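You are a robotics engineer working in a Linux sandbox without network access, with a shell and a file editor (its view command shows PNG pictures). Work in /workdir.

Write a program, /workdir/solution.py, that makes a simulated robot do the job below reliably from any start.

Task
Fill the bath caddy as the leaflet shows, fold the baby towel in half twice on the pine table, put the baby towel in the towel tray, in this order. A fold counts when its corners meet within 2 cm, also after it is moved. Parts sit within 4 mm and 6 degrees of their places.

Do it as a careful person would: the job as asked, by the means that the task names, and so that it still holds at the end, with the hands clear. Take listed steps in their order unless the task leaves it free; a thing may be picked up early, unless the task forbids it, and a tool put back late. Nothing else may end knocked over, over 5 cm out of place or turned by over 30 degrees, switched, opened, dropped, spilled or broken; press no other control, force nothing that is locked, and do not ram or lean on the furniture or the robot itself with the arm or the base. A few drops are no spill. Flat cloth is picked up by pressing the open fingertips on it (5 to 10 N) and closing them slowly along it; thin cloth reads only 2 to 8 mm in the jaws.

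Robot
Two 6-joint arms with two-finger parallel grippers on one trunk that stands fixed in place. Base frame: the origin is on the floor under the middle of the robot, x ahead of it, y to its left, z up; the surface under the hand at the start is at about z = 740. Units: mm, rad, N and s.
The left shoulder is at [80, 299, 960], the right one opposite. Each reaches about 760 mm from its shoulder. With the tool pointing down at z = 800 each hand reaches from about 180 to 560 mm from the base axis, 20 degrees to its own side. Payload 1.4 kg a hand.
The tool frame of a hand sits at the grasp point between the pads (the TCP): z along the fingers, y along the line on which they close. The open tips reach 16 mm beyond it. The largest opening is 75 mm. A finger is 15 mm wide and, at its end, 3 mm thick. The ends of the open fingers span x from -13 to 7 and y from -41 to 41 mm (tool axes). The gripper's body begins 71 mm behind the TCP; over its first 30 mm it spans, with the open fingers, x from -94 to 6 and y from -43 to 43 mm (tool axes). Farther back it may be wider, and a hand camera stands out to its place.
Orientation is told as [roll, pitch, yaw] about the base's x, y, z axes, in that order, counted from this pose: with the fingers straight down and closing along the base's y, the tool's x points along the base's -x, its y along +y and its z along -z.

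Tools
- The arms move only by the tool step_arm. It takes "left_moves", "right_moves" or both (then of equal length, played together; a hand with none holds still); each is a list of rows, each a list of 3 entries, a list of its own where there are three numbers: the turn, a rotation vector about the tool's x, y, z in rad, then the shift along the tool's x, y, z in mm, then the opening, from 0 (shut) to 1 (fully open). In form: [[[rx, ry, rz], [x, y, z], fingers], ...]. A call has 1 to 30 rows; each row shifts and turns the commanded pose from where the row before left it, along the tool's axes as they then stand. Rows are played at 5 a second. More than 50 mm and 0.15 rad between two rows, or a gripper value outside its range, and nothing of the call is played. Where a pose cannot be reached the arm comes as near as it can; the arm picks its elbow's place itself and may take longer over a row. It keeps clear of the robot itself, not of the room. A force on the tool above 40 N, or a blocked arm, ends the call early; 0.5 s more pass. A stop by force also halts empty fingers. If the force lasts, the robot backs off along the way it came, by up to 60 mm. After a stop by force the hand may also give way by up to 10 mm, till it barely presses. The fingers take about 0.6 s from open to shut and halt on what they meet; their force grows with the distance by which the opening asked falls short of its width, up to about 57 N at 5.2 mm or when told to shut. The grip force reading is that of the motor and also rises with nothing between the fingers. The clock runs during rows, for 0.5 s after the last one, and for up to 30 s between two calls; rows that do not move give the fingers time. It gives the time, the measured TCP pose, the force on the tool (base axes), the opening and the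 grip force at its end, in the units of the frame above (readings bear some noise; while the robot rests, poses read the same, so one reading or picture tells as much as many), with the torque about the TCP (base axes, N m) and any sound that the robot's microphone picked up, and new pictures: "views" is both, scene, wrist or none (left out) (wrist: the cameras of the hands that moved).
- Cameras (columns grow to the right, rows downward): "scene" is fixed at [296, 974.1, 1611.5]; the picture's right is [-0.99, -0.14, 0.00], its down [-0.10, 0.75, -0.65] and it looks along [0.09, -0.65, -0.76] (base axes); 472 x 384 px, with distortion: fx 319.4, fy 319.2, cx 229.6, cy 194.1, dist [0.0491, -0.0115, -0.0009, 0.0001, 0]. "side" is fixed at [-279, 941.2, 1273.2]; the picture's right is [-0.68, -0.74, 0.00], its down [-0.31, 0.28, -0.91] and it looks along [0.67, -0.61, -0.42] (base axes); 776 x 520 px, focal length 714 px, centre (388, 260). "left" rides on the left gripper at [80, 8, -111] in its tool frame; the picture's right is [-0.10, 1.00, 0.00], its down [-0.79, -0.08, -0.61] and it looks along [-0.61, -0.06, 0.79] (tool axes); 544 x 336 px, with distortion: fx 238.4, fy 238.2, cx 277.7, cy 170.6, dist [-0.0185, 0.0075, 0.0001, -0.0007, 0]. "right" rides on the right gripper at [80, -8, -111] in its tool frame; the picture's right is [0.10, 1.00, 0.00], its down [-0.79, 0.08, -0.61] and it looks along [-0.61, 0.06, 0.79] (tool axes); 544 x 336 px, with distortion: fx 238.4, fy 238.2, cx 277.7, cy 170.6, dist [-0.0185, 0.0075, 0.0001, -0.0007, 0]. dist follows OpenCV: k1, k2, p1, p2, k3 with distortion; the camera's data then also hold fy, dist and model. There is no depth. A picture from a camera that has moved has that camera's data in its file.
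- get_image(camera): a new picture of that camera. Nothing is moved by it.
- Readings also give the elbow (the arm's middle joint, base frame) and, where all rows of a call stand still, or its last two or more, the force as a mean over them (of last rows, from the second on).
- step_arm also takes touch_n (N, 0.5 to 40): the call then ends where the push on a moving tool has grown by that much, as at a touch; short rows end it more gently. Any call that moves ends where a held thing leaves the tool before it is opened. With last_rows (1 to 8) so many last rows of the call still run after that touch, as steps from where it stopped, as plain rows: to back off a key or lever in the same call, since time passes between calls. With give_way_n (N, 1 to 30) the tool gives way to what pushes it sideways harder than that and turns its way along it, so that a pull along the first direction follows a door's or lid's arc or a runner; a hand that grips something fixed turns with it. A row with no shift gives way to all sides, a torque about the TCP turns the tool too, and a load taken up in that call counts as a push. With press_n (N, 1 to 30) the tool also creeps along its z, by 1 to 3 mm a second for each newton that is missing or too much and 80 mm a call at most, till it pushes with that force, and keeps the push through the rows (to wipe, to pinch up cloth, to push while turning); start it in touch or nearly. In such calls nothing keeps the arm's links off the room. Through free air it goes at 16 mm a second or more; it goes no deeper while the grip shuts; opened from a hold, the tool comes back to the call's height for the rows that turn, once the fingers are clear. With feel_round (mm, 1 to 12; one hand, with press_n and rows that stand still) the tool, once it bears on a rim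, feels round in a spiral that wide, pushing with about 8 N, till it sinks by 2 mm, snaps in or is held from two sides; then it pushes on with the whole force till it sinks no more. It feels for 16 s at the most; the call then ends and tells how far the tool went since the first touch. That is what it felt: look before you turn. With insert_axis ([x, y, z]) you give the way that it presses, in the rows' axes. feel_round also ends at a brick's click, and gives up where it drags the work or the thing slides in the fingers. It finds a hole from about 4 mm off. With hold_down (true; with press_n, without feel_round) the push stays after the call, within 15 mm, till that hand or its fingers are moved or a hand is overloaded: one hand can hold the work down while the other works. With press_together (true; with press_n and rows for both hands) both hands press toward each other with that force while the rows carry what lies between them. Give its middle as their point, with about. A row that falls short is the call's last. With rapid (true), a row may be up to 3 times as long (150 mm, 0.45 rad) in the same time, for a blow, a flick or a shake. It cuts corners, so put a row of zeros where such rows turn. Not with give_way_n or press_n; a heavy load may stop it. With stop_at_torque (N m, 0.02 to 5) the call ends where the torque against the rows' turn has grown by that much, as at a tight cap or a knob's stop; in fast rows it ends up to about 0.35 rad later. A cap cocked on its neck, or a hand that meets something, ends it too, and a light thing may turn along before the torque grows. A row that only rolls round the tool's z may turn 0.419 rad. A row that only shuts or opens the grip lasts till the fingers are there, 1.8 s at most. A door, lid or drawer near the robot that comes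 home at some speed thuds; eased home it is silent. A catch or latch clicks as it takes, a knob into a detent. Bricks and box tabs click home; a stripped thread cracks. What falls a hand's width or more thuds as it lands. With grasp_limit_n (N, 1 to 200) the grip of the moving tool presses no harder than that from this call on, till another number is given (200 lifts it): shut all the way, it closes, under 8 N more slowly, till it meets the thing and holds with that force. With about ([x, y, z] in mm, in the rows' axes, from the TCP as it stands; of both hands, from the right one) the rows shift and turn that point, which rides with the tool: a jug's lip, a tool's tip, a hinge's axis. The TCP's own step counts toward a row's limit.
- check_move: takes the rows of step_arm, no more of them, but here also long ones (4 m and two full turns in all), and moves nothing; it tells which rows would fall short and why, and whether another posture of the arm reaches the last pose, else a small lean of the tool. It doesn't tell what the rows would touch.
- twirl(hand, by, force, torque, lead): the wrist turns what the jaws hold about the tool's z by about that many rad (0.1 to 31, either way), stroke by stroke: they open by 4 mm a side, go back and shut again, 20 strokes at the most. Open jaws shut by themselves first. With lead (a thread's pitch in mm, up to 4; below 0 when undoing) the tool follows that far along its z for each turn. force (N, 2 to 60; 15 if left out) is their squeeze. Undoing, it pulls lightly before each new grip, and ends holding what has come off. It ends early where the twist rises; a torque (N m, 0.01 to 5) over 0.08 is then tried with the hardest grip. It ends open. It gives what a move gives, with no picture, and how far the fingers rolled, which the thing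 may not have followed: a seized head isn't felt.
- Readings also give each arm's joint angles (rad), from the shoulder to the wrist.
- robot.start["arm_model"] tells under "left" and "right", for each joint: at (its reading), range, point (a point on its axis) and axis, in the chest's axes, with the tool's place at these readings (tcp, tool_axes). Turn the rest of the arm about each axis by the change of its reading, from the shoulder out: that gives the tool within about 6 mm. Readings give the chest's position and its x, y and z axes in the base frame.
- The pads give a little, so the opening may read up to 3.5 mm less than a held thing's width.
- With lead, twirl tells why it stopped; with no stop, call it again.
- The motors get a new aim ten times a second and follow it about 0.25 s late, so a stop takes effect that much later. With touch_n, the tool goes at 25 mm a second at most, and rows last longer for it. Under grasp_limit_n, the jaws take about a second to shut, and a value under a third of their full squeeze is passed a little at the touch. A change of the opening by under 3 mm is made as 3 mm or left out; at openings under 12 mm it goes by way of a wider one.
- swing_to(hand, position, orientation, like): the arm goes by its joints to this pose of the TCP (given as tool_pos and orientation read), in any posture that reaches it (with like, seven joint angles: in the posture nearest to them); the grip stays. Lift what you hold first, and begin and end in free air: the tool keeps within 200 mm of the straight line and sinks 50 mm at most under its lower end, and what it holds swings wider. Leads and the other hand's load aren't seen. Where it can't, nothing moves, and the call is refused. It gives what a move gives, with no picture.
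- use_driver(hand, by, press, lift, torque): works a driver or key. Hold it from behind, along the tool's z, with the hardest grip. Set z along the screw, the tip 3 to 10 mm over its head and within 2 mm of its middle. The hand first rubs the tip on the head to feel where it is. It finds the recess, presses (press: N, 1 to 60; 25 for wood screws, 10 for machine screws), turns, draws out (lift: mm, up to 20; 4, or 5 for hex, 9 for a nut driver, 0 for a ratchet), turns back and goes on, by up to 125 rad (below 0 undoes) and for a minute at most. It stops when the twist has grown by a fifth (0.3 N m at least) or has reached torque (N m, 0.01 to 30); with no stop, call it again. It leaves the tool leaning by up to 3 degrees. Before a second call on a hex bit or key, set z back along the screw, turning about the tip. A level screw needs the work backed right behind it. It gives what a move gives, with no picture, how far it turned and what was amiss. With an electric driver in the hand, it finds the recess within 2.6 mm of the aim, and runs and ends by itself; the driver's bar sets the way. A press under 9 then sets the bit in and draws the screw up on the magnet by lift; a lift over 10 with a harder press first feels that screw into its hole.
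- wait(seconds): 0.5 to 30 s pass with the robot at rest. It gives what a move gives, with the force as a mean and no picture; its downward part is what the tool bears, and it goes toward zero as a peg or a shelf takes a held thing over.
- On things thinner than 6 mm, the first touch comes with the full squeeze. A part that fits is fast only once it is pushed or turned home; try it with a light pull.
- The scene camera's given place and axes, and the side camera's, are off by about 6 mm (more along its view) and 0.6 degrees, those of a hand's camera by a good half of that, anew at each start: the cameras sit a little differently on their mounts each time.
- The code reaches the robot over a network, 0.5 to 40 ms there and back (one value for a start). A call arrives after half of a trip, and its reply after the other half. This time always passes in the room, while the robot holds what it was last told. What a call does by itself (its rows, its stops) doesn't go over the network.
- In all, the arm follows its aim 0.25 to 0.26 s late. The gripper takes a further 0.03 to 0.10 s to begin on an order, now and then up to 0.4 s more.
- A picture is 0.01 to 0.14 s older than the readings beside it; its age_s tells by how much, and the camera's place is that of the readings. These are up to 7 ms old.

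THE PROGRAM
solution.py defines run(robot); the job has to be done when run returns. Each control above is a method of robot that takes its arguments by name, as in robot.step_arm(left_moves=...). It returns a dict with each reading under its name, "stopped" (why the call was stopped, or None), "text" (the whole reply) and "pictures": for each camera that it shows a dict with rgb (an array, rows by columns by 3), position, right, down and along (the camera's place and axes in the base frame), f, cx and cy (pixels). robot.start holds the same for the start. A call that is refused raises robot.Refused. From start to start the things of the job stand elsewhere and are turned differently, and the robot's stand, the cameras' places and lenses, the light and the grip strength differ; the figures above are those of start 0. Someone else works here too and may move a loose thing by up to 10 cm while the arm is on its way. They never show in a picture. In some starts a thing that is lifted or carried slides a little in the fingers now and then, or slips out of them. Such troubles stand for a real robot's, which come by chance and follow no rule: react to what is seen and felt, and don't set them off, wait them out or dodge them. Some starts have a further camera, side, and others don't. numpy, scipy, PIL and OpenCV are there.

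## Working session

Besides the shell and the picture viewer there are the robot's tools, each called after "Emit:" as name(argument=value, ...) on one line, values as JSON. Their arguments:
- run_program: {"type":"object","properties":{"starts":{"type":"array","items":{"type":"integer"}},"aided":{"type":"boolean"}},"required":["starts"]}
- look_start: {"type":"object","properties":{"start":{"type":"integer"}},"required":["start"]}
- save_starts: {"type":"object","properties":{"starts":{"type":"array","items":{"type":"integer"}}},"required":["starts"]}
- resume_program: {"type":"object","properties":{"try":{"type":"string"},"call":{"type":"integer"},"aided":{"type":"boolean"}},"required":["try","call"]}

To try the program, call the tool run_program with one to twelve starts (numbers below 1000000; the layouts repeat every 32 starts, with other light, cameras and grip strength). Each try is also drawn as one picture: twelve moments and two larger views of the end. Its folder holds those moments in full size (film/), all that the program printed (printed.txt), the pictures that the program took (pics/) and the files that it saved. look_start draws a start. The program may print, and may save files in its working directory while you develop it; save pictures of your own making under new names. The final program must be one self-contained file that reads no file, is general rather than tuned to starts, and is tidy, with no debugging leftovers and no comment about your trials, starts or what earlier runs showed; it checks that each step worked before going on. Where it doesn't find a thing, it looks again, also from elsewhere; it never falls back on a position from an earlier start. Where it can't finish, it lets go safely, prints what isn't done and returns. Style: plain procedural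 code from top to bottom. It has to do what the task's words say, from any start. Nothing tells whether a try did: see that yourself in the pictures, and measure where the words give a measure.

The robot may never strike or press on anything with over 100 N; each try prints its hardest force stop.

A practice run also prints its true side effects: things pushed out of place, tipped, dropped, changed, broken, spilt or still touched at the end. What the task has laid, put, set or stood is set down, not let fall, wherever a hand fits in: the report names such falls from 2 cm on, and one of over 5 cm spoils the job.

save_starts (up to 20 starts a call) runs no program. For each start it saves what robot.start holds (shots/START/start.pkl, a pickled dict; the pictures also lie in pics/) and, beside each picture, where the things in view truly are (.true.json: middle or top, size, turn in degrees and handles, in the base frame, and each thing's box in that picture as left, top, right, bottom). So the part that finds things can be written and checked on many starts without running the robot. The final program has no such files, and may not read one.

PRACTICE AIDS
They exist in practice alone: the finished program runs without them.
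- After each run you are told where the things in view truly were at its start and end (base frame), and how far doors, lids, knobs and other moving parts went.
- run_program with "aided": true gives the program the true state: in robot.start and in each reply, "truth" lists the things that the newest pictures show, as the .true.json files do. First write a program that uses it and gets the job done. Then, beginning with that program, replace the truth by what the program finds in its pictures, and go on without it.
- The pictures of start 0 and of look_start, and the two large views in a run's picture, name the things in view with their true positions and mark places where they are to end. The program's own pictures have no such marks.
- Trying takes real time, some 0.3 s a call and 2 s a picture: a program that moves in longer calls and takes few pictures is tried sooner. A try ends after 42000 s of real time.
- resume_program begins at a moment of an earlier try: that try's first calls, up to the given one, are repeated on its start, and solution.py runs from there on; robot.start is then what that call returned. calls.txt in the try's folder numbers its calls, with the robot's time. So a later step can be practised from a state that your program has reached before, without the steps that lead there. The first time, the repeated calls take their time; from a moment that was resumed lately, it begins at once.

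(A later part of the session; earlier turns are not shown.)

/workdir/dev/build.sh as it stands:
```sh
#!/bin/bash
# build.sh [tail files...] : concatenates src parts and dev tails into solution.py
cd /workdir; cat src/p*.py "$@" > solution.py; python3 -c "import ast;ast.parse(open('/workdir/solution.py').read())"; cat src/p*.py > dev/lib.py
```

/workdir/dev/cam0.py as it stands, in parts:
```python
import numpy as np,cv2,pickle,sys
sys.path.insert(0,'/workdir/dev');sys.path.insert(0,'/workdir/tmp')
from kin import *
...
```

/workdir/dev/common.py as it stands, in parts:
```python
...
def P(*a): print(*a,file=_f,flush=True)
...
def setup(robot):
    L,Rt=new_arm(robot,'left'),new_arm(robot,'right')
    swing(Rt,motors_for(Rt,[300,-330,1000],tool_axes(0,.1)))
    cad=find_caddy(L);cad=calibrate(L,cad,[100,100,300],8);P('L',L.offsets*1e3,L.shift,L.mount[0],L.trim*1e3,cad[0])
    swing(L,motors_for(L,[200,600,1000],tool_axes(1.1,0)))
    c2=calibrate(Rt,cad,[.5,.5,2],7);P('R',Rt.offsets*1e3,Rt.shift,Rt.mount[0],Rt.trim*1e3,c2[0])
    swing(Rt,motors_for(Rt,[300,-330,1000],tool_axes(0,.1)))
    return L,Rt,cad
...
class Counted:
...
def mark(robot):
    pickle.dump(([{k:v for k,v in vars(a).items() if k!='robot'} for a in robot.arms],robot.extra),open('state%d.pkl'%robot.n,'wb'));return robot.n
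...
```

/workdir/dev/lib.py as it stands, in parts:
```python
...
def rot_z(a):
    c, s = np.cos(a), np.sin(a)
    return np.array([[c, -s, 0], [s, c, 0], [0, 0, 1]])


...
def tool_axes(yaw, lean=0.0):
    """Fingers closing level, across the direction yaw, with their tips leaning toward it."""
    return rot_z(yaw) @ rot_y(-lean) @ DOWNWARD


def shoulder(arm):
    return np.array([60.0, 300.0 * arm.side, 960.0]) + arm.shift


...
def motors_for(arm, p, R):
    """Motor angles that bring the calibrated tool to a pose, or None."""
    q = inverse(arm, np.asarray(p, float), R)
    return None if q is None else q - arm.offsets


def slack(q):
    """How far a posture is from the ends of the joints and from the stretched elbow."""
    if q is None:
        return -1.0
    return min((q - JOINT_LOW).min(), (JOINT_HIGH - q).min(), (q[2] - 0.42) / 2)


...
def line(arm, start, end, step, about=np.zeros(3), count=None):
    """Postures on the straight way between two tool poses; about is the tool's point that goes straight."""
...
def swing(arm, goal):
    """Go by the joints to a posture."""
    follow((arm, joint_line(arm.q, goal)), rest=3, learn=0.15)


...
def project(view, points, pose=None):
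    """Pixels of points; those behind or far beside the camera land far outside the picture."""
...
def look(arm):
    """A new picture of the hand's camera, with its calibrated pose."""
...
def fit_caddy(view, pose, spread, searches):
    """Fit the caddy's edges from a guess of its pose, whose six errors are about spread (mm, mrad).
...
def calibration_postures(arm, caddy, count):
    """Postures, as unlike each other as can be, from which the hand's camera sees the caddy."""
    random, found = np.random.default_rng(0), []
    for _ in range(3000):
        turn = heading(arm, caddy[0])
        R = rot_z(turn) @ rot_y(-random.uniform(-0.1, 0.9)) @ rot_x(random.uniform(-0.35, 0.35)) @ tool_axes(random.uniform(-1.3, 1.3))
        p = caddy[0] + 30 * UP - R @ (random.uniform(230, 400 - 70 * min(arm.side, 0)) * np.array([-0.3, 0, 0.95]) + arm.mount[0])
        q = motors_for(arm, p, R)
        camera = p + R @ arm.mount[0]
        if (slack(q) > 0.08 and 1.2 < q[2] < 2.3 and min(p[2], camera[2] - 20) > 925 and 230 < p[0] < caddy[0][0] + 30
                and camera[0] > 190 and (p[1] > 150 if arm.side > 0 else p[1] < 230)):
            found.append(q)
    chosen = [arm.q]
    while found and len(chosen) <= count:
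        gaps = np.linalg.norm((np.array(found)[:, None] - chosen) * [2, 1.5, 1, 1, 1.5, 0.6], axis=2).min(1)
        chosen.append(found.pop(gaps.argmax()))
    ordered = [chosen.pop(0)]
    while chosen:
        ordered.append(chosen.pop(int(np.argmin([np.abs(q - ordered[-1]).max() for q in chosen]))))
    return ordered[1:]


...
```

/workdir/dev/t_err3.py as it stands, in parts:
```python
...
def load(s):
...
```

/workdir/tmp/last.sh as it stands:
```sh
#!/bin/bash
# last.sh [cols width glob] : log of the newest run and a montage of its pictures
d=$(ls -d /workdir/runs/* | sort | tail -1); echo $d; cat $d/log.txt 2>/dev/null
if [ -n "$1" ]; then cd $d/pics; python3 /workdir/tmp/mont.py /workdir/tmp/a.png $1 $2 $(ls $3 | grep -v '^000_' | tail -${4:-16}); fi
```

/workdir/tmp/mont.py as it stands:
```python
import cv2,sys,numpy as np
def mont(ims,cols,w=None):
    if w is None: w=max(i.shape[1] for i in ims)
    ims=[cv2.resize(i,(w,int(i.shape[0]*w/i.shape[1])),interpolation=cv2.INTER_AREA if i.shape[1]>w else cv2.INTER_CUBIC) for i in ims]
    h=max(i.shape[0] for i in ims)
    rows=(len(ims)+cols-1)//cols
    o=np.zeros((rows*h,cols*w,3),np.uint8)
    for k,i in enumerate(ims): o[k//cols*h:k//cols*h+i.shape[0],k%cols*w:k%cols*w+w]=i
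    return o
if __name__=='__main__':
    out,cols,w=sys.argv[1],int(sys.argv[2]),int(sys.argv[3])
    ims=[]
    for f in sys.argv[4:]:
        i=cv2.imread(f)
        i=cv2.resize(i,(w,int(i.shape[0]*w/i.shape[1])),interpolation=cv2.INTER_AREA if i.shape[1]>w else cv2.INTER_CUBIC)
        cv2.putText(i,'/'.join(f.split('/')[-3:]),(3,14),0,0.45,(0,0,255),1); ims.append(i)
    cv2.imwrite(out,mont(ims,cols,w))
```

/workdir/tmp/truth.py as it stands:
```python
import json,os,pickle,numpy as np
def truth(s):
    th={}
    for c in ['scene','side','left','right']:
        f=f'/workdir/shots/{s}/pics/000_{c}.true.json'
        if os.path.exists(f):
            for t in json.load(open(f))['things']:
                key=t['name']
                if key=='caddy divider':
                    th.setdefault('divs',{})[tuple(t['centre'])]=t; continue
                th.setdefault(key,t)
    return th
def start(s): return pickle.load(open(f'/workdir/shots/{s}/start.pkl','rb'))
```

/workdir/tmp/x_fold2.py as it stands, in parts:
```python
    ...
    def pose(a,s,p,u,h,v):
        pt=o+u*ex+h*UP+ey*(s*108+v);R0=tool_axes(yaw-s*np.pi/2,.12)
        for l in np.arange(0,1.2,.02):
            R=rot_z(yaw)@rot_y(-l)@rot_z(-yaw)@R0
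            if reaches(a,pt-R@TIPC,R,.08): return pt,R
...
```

```bash
cd /workdir; tmp/last.sh 3 544 '*left.png' 12
```

```text
/workdir/runs/043_start10
0 [ 287.4  411.2 1078.5] [ 0.7 -0.1 -0.7]
1 [ 398.1  412.6 1063.9] [ 0.9 -0.1 -0.4]
2 [ 469.9  308.3 1008.1] [ 0.9 -0.1 -0.3]
3 [ 491.2  409.3 1006. ] [ 1.  -0.1 -0.3]
no [600, 500, 960] 0 0.6
4 [427.5 341.1 976.7] [ 0.8 -0.1 -0.6]
5 [388.5 413.6 997.9] [ 0.7 -0.1 -0.7]
6 [417.7 427.5 935.4] [ 0.7 -0.1 -0.7]
7 [398.7 413.5 930.6] [ 0.8 -0.1 -0.6]
8 [ 388.1  413.7 1004.4] [ 0.7 -0.1 -0.7]
9 [452.9 317.9 987.7] [ 0.1  0.6 -0.8]
10 [475.6 485.1 988.3] [-0.  -0.6 -0.8]
11 [ 319.8  410.6 1092. ] [ 0.6 -0.1 -0.8]
```

View /workdir/tmp/a.png

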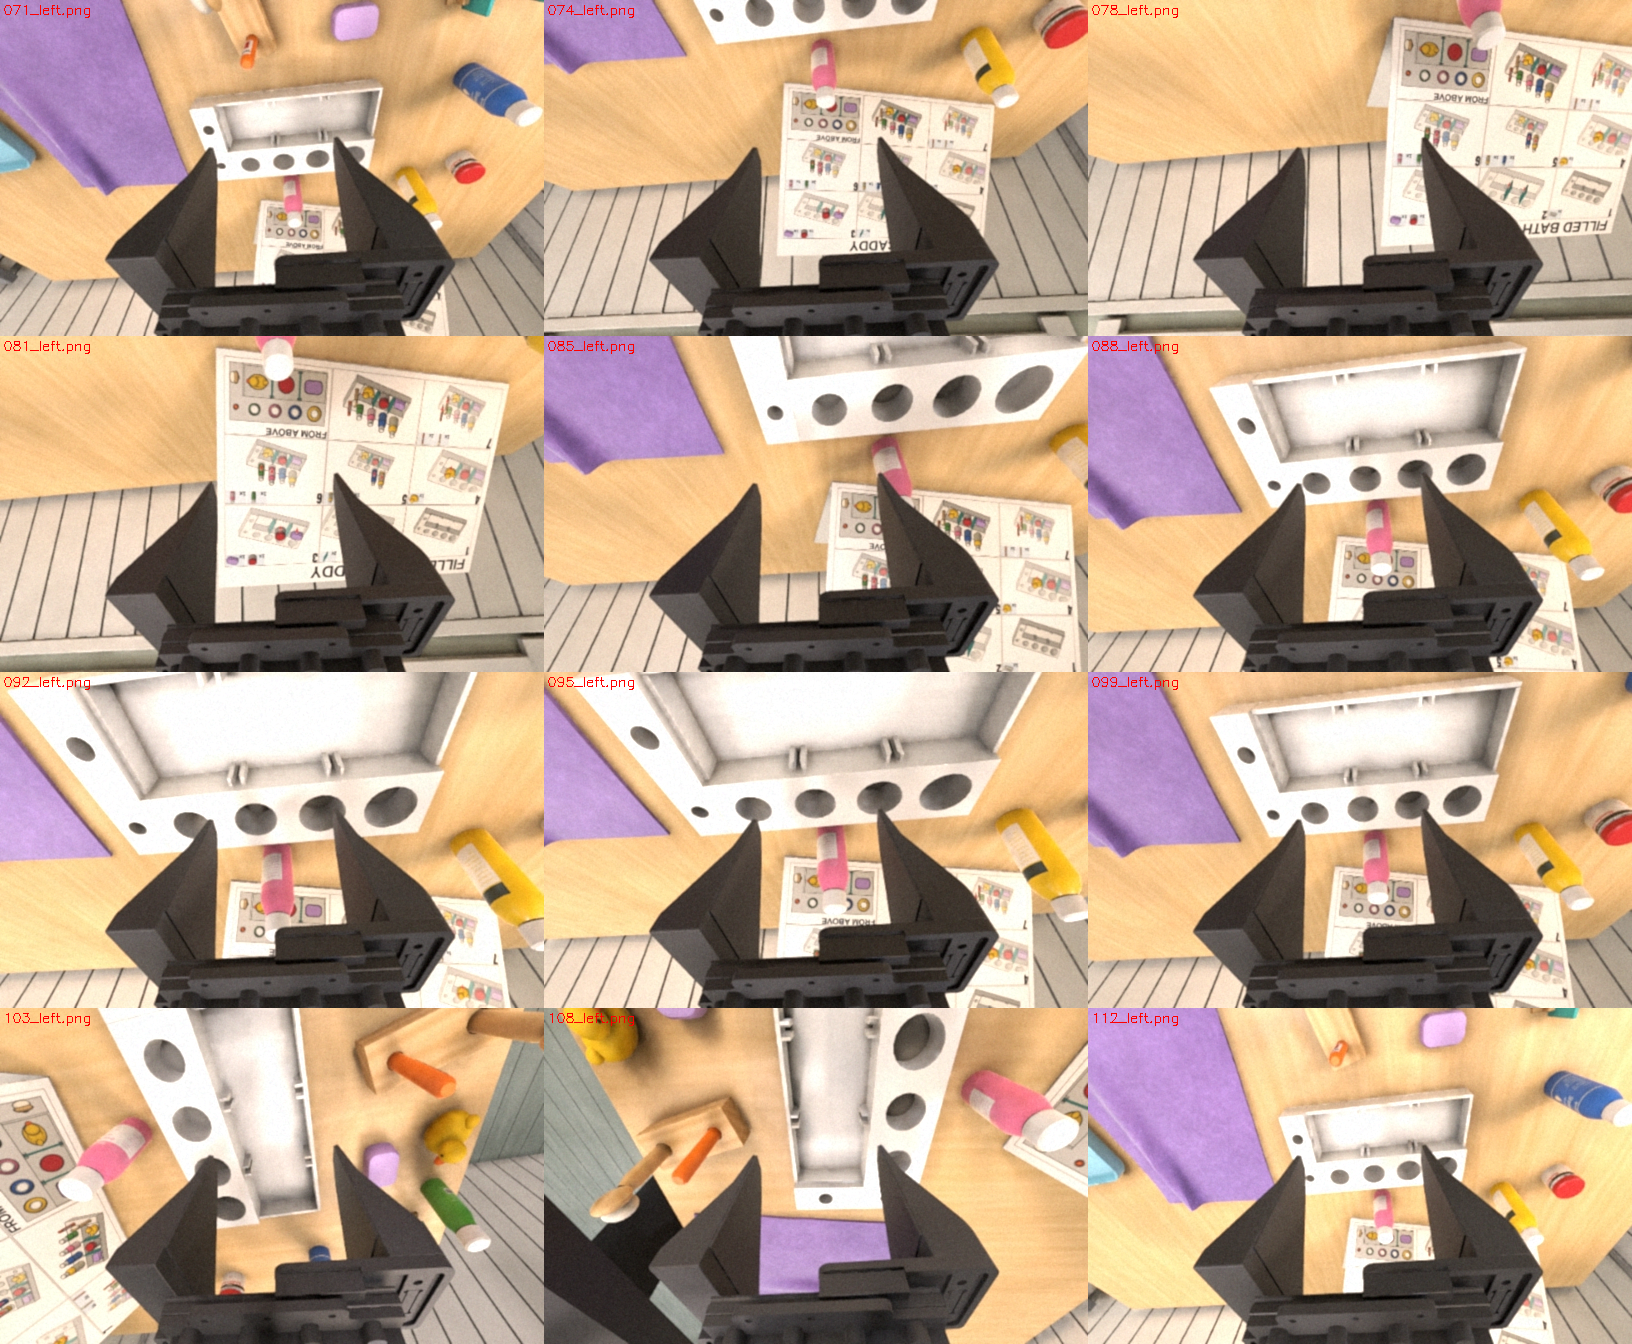

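```bash
cd /workdir; cat > tmp/z2.py <<'E'
import sys,pickle,cv2,numpy as np
sys.path[:0]=['/workdir/tmp','/workdir/dev']
from lib import *
from mont import mont
np.set_printoptions(precision=2,suppress=True,linewidth=200)
V=pickle.load(open('runs/043_start10/views.pkl','rb'))
a=cv2.resize(V[2].rgb[10:110,295:420][::-1,::-1,::-1],None,fx=6,fy=6,interpolation=cv2.INTER_LANCZOS4)
b=cv2.resize(V[3].rgb[15:115,315:440][::-1,::-1,::-1],None,fx=6,fy=6,interpolation=cv2.INTER_LANCZOS4)
out=[a,b]
for k,z in[(5,33),(6,30),(9,30),(10,30)]:
    v=V[k];pose,sh,n,_=fit_caddy(v,(np.array([509,408,740.]),rot_z(-np.pi/2)),[10,10,10,30,30,30],(10,6,4,2,2));print(k,pose[0],sh,n,(v.p-pose[0])@pose[1])
    s=.2;x,y=np.meshgrid(np.arange(-90,60,s),np.arange(25,-80,-s))
    px=project(v,np.stack([x,y,np.full_like(x,z)],-1).reshape(-1,3)@pose[1].T+pose[0]).reshape(*x.shape,2).astype(np.float32)
    im=cv2.remap(v.rgb[...,::-1].copy(),px[...,0],px[...,1],cv2.INTER_CUBIC)
    im=np.clip((im.astype(float)-90)*1.5,0,255).astype(np.uint8)
    for X in range(-90,60,10): cv2.line(im,(int((X+90)/s),0),(int((X+90)/s),12),(0,0,255));cv2.putText(im,str(X),(int((X+90)/s)-8,24),0,.35,(0,0,255))
    for Y in range(20,-80,-10): cv2.line(im,(0,int((25-Y)/s)),(12,int((25-Y)/s)),(0,0,255));cv2.putText(im,str(Y),(14,int((25-Y)/s)+4),0,.35,(0,0,255))
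    out.append(im)
cv2.imwrite('tmp/a.png',mont(out,2))
E
python3 tmp/z2.py
```

```text
5 [509.26 409.36 739.7 ] 1.0 229 [  -5.18 -120.34  258.41]
6 [509.63 408.77 740.1 ] 0.967741935483871 210 [-19.63 -91.27 195.51]
9 [508.22 409.32 739.88] 1.0 169 [ 91.11 -57.14 247.58]
10 [508.41 408.36 739.53] 1.0 180 [-76.2  -32.92 248.93]
```

View /workdir/tmp/a.png

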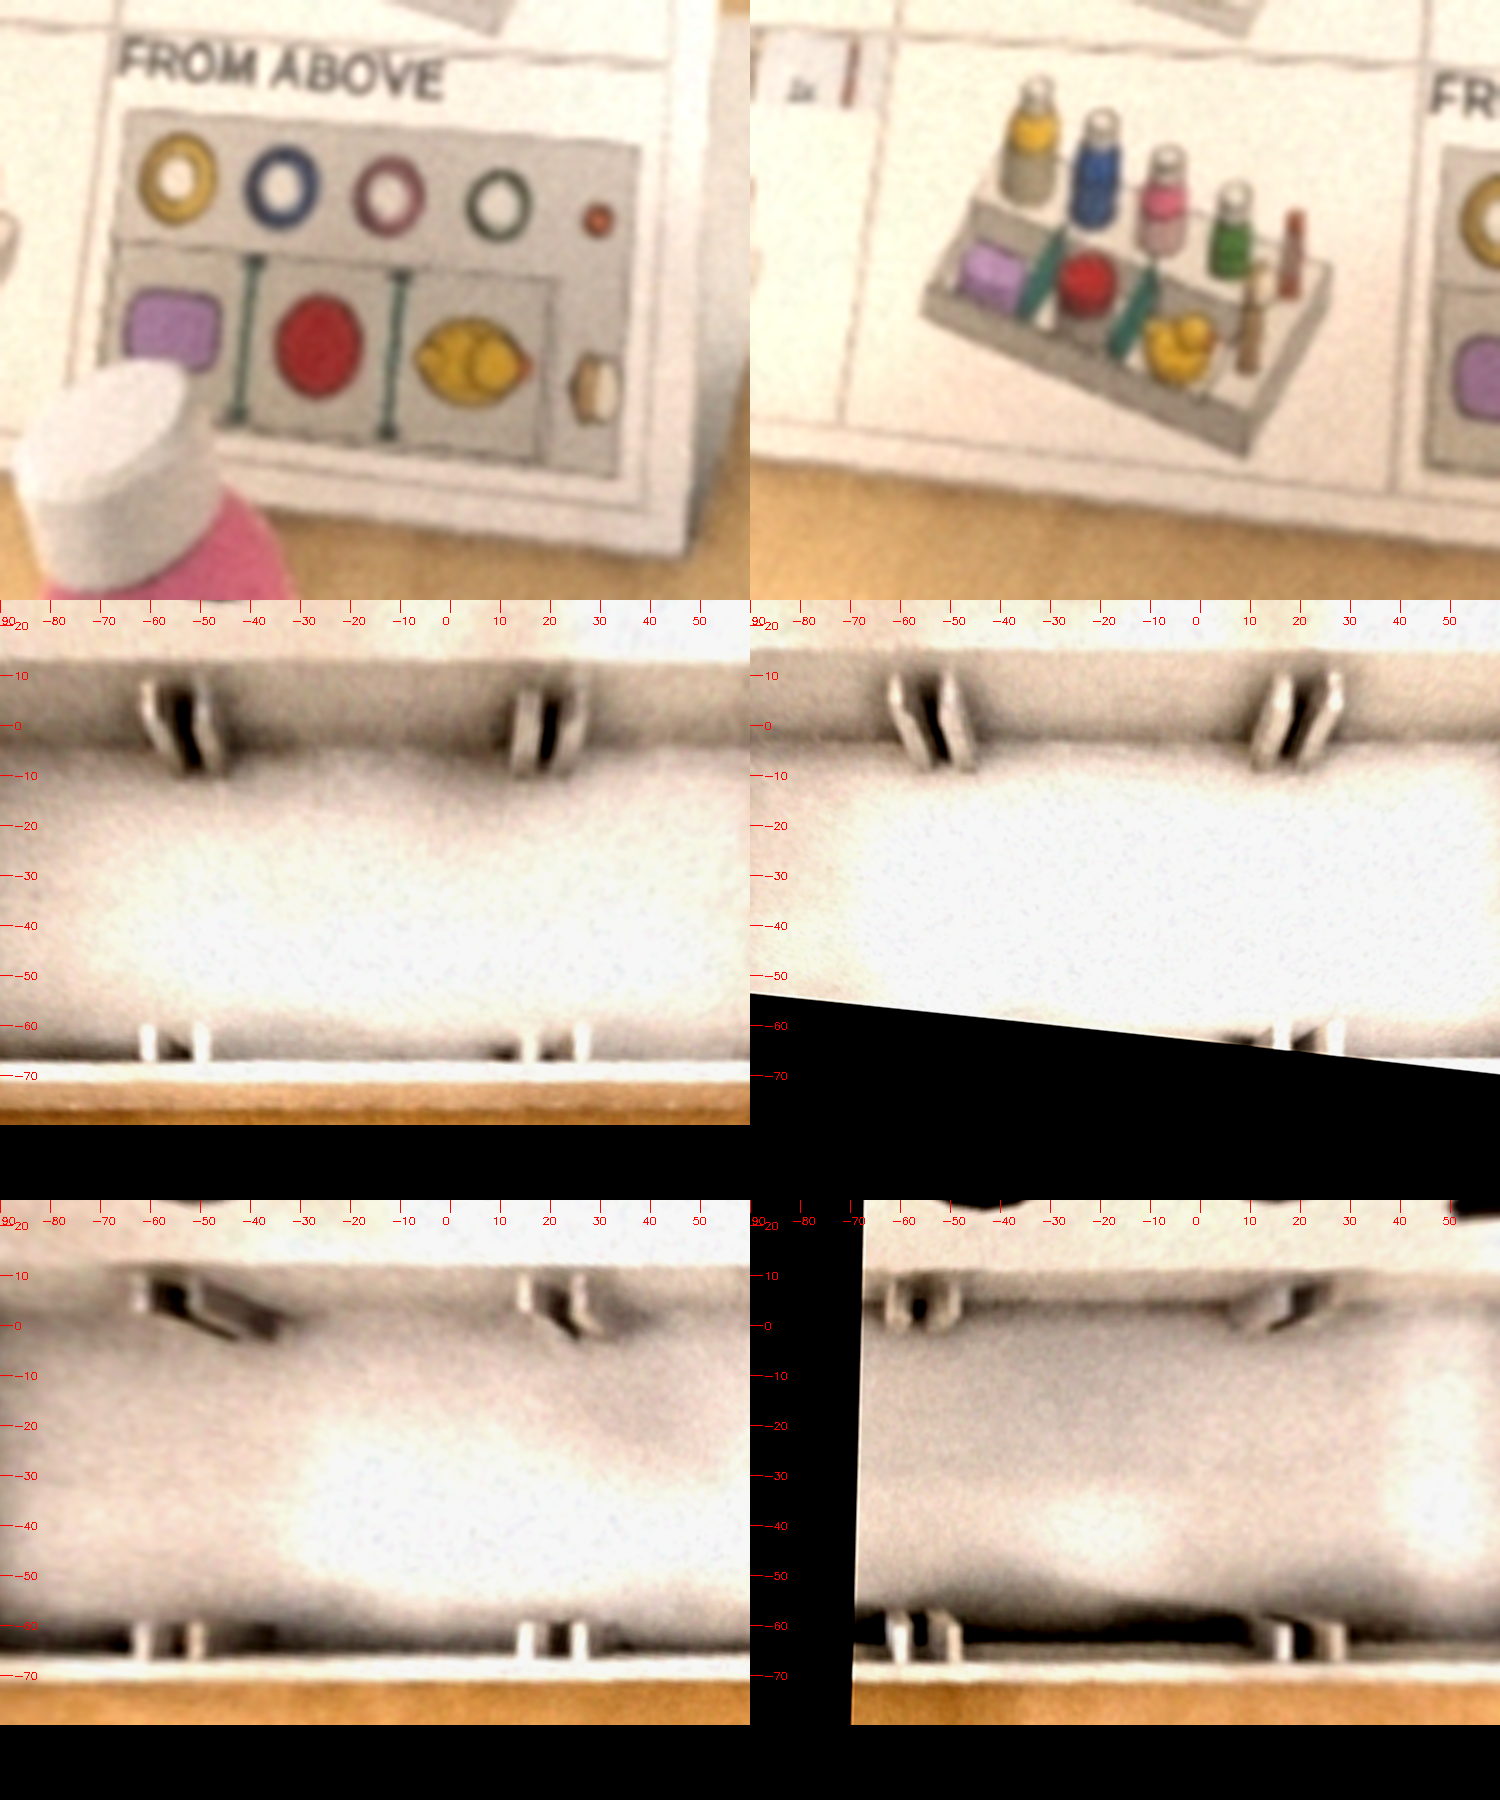

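```bash
cd /workdir
python3 - <<'E'
import cv2,numpy as np
src=np.float32([(125,112),(641,147),(615,476),(178,179),(282,187),(388,196),(498,206),(598,220),(255,262),(401,277),(237,417),(387,433)])
dst=np.float32([(-133,71),(133,71),(133,-71),(-101,40),(-45,40),(11,40),(67,40),(116,37),(-55,6),(21,6),(-55,-64),(21,-64)])
H,_=cv2.findHomography(src,dst)
f=lambda p:cv2.perspectiveTransform(np.float32(p)[None],H)[0].round(1)
print(f(src)-dst)
print(f([(173,331),(319,345),(416,358),(532,366),(469,317),(467,407),(571,388),(618,390),(592,353),(588,425)]))
E
python3 - <<'E'
import sys;sys.path.insert(0,'/workdir/tmp')
from truth import *
for s in range(0,32,3):
    T=truth(s);b=T.get('brush block');r=[]
    if b:
        a=np.radians(b['yaw']);R=np.array([[np.cos(a),-np.sin(a)],[np.sin(a),np.cos(a)]])
        for n in('baby hairbrush','bath thermometer'):
            if n in T: r.append(((np.array(T[n]['centre'][:2])-b['centre'][:2])@R).round(1).tolist()+[T[n]['yaw']-b['yaw']])
    print(s,b and b['yaw'],r,T['bath caddy']['yaw'],[d['yaw'] for d in T.get('divs',{}).values()],T['pine table']['yaw'],T['pine table']['top'],set(T)-set(truth(10)))
E
```

```text
[[-0.5        -0.80000305]
 [ 0.6000061  -0.30000305]
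 [ 0.          0.        ]
 [ 0.5999985   0.70000076]
 [ 0.40000153  0.79999924]
 [-0.3000002   0.5       ]
 [-0.69999695  0.        ]
 [-0.40000153  0.29999924]
 [ 0.40000153 -0.3000002 ]
 [ 0.10000038 -1.0999999 ]
 [-0.5        -0.09999847]
 [ 0.39999962  0.20000076]]
[[-94.  -28.9]
 [-17.1 -28.6]
 [ 32.4 -30. ]
 [ 89.5 -28.4]
 [ 56.8  -9.9]
 [ 59.7 -48.8]
 [109.  -36. ]
 [131.4 -34.8]
 [117.7 -20.2]
 [118.5 -50.9]]
0 -85.0 [[3.3, -31.4, 0.0], [-0.3, 31.1, 0.0]] -96.0 [-67.0, -67.0] -90.0 [595.0, 200.0, 740.0] set()
3 None [] -88.0 [-97.0, -97.0] -90.0 [595.0, 100.0, 740.0] {'slotted block'}
6 -118.0 [[1.7, -30.8, 0.0], [-0.8, 31.3, 0.0]] 83.0 [-79.0, -79.0] -90.0 [595.0, 200.0, 740.0] set()
9 -95.0 [[2.8, -31.9, 0.0], [-0.6, 30.1, 0.0]] 91.0 [-74.0, -74.0] -90.0 [595.0, 200.0, 740.0] set()
12 -121.0 [[3.3, -30.7, 0.0], [-0.2, 31.4, 0.0]] 88.0 [-87.0, -87.0] -90.0 [545.0, 250.0, 740.0] set()
15 -66.0 [[2.3, -31.7, 0.0], [0.4, 30.5, 0.0]] 100.0 [-91.0, -91.0] -90.0 [545.0, 200.0, 740.0] set()
18 None [] -98.0 [-87.0, -87.0] -90.0 [545.0, 300.0, 740.0] set()
21 -111.0 [[3.3, -30.9, 0.0], [-0.1, 31.0, 0.0]] -90.0 [-99.0, -99.0] -90.0 [545.0, 150.0, 740.0] set()
24 None [] -75.0 [-102.0, -102.0] -90.0 [545.0, 200.0, 740.0] {'slotted block'}
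27 None [] -90.0 [-69.0, -69.0] -90.0 [595.0, 200.0, 740.0] {'slotted block'}
30 None [] -90.0 [-71.0, -71.0] -90.0 [645.0, 150.0, 740.0] {'slotted block'}
```

```bash
cd /workdir; python3 - <<'E'
import sys,cv2;sys.path.insert(0,'/workdir/tmp')
from mont import mont
ims=[]
for s in range(0,32,2):
    i=cv2.imread(f'shots/{s}/pics/000_scene.png');cv2.putText(i,str(s),(3,20),0,.7,(0,0,255),2);ims.append(i)
cv2.imwrite('tmp/a.png',mont(ims,4,440))
E
```

```text
(no output)
```

View /workdir/tmp/a.png

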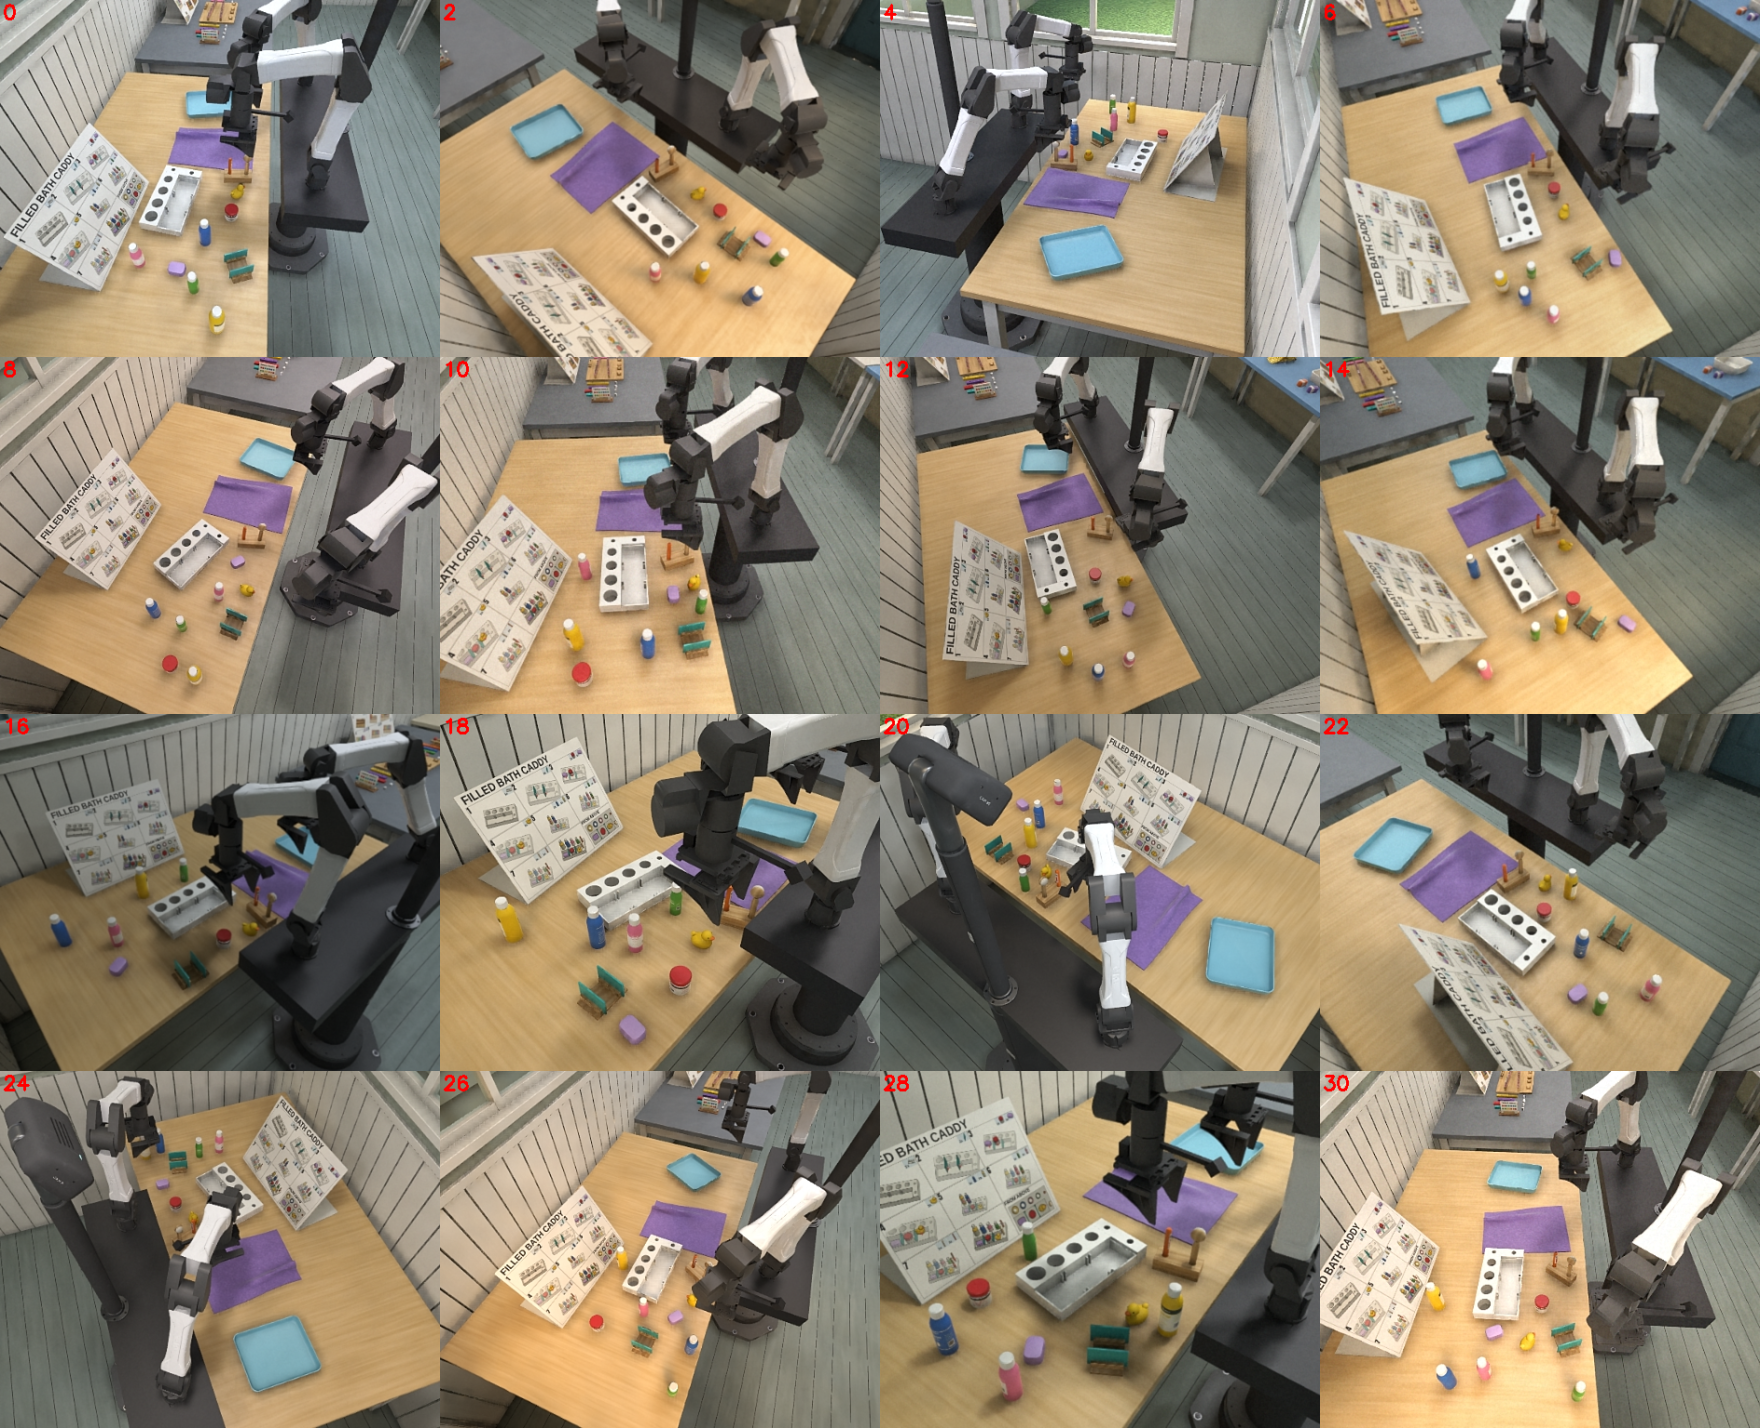

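```bash
cd /workdir; df -h . | tail -1; python3 - <<'E'
import sys;sys.path.insert(0,'/workdir/tmp')
from truth import *
for s in range(32):
    T=truth(s);c=T['bath caddy'];t=T.get('towel tray',{})
    print(s,c['centre'][:2],c['yaw'],'edge',T['pine table']['top'][0]-390,T['pine table']['top'][1],'tray',t.get('top',[0,0])[:2],t.get('yaw'),'n',len(T))
E
python3 - <<'E'
s=open('/workdir/src/p2_cam.py').read()
s=s.replace("""    random, found = np.random.default_rng(0), []
    for _ in range(3000):""","""    random, found = np.random.default_rng(0), []
    nearest = max(230, np.linalg.norm((caddy[0] - shoulder(arm))[:2]) - 400)
    for _ in range(3000):""")
s=s.replace("random.uniform(230, 400 - 70 * min(arm.side, 0)) * np.array","random.uniform(nearest, nearest + 180) * np.array")
s=s.replace("(p[1] > 150 if arm.side > 0 else p[1] < 230)","(p[1] > 150 if arm.side > 0 else p[1] < 260)")
open('/workdir/src/p2_cam.py','w').write(s)
E
cat > dev/tail_x.py <<'E'
def pack(v):
    d=dict(vars(v));d['rgb']=cv2.imencode('.png',v.rgb)[1];d['hidden']=cv2.imencode('.png',v.hidden.astype(np.uint8))[1];return d
def run(robot):
    robot=Counted(robot);L,Rt,cad=setup(robot);robot.arms=[L,Rt];robot.extra=cad;P('mark',mark(robot))
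    V={}
    def at(a,name,p,yaw,lean):
        q=motors_for(a,p,tool_axes(yaw,lean))
        if slack(q)<0: P('no',name);return
        swing(a,q);V[name]=pack(look(a))
    at(L,'s0',[240,650,1030],.5,-.15);at(L,'s1',[400,640,1010],.3,.15);at(L,'s2',[540,560,1030],.1,.45)
    at(L,'s3',[540,300,1030],0,.35);at(L,'s4',[400,330,1030],0,.05);at(L,'s5',[240,370,1030],0,-.15)
    at(L,'t0',[260,150,1010],0,-.1);at(L,'t1',[420,150,1010],0,.1)
    swing(L,motors_for(L,[300,400,1000],tool_axes(0,.1)))
    at(Rt,'r0',[260,-50,1010],0,-.1);at(Rt,'r1',[400,-80,1010],0,.1);at(Rt,'r2',[380,-280,1010],0,0)
    T={};
    for t in robot.get_image(camera='scene')['truth']+robot.start['truth']: T[t['name']+(str(t['centre']) if 'divider' in t['name'] else '')]=t
    pickle.dump((V,T,cad),open('views.pkl','wb'))
E
dev/build.sh dev/common.py dev/tail_x.py; python3 - <<'E'
import sys;sys.path[:0]=['/workdir/tmp','/workdir/dev']
from truth import *
from lib import *
for s in range(32):
    T=truth(s);c=T['bath caddy'];cad=(np.r_[c['centre'][:2],740],rot_z(np.radians(c['yaw'])))
    o=[]
    for side in(1,-1):
        a=Record(side=side,offsets=np.zeros(6),shift=np.zeros(3),mount=(np.array([80,8*side,-111.]),None),q=np.array([0,0,1.8,1.3,0,0]))
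        o.append(len(calibration_postures(a,cad,12)))
    print(s,o,end='; ')
E
```

```text
/dev/vda        252G  2.2G   80G   3% /
0 [535.0, 350.0] -96.0 edge 205.0 200.0 tray [487.0, -239.0] -77.0 n 15
1 [515.0, 324.0] -81.0 edge 205.0 200.0 tray [474.0, -237.0] -87.0 n 15
2 [464.0, 318.0] -92.0 edge 205.0 200.0 tray [483.0, -239.0] -100.0 n 15
3 [525.0, 221.0] -88.0 edge 205.0 100.0 tray [447.0, -371.0] -53.0 n 15
4 [539.0, 335.0] -95.0 edge 205.0 200.0 tray [491.0, -267.0] -57.0 n 15
5 [469.0, 328.0] -89.0 edge 205.0 200.0 tray [469.0, -257.0] -80.0 n 15
6 [474.0, 358.0] 83.0 edge 205.0 200.0 tray [469.0, -255.0] -92.0 n 15
7 [459.0, 408.0] -90.0 edge 205.0 250.0 tray [418.0, -204.0] -110.0 n 14
8 [609.0, 425.0] -110.0 edge 305.0 250.0 tray [477.0, -176.0] -101.0 n 15
9 [472.0, 343.0] 91.0 edge 205.0 200.0 tray [494.0, -277.0] -69.0 n 15
10 [509.0, 408.0] -90.0 edge 255.0 250.0 tray [416.0, -143.0] -85.0 n 15
11 [606.0, 350.0] -90.0 edge 255.0 150.0 tray [526.0, -322.0] -116.0 n 15
12 [484.0, 403.0] 88.0 edge 155.0 250.0 tray [343.0, -177.0] -110.0 n 15
13 [523.0, 329.0] -89.0 edge 205.0 200.0 tray [503.0, -244.0] -106.0 n 15
14 [459.0, 358.0] -90.0 edge 205.0 200.0 tray [365.0, -214.0] -97.0 n 15
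15 [432.0, 366.0] 100.0 edge 155.0 200.0 tray [398.0, -196.0] -84.0 n 15
16 [459.0, 358.0] -90.0 edge 205.0 200.0 tray [419.0, -216.0] -92.0 n 15
17 [519.0, 284.0] 97.0 edge 205.0 150.0 tray [455.0, -301.0] -88.0 n 15
18 [492.0, 425.0] -98.0 edge 155.0 300.0 tray [381.0, -110.0] -76.0 n 14
19 [559.0, 358.0] -90.0 edge 305.0 200.0 tray [543.0, -216.0] -103.0 n 15
20 [529.0, 210.0] -75.0 edge 255.0 50.0 tray [532.0, -398.0] -62.0 n 15
21 [409.0, 308.0] -90.0 edge 155.0 150.0 tray [383.0, -286.0] -119.0 n 15
22 [507.0, 388.0] 91.0 edge 205.0 250.0 tray [518.0, -165.0] -69.0 n 15
23 [455.0, 316.0] -90.0 edge 205.0 200.0 tray [462.0, -248.0] -109.0 n 15
24 [471.0, 389.0] -75.0 edge 155.0 200.0 tray [394.0, -265.0] -90.0 n 15
25 [460.0, 357.0] -90.0 edge 205.0 200.0 tray [354.0, -211.0] -96.0 n 15
26 [461.0, 380.0] -92.0 edge 205.0 250.0 tray [490.0, -232.0] -120.0 n 14
27 [460.0, 344.0] -90.0 edge 205.0 200.0 tray [480.0, -247.0] -78.0 n 15
28 [468.0, 341.0] -98.0 edge 205.0 150.0 tray [457.0, -313.0] -94.0 n 15
29 [452.0, 295.0] -88.0 edge 205.0 150.0 tray [485.0, -285.0] -117.0 n 15
30 [547.0, 278.0] -90.0 edge 255.0 150.0 tray [545.0, -323.0] -98.0 n 15
31 [509.0, 408.0] -90.0 edge 255.0 250.0 tray [560.0, -205.0] -59.0 n 15
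0 [12, 12]; 1 [12, 12]; 2 [12, 12]; 3 [12, 12]; 4 [12, 12]; 5 [12, 12]; 6 [12, 12]; 7 [12, 12]; 8 [12, 12]; 9 [12, 12]; 10 [12, 12]; 11 [12, 12]; 12 [12, 12]; 13 [12, 12]; 14 [12, 12]; 15 [12, 12]; 16 [12, 12]; 17 [12, 12]; 18 [12, 12]; 19 [12, 12]; 20 [12, 12]; 21 [12, 12]; 22 [12, 12]; 23 [12, 12]; 24 [12, 12]; 25 [12, 12]; 26 [12, 12]; 27 [12, 12]; 28 [12, 12]; 29 [12, 12]; 30 [12, 12]; 31 [12, 12]; 
```

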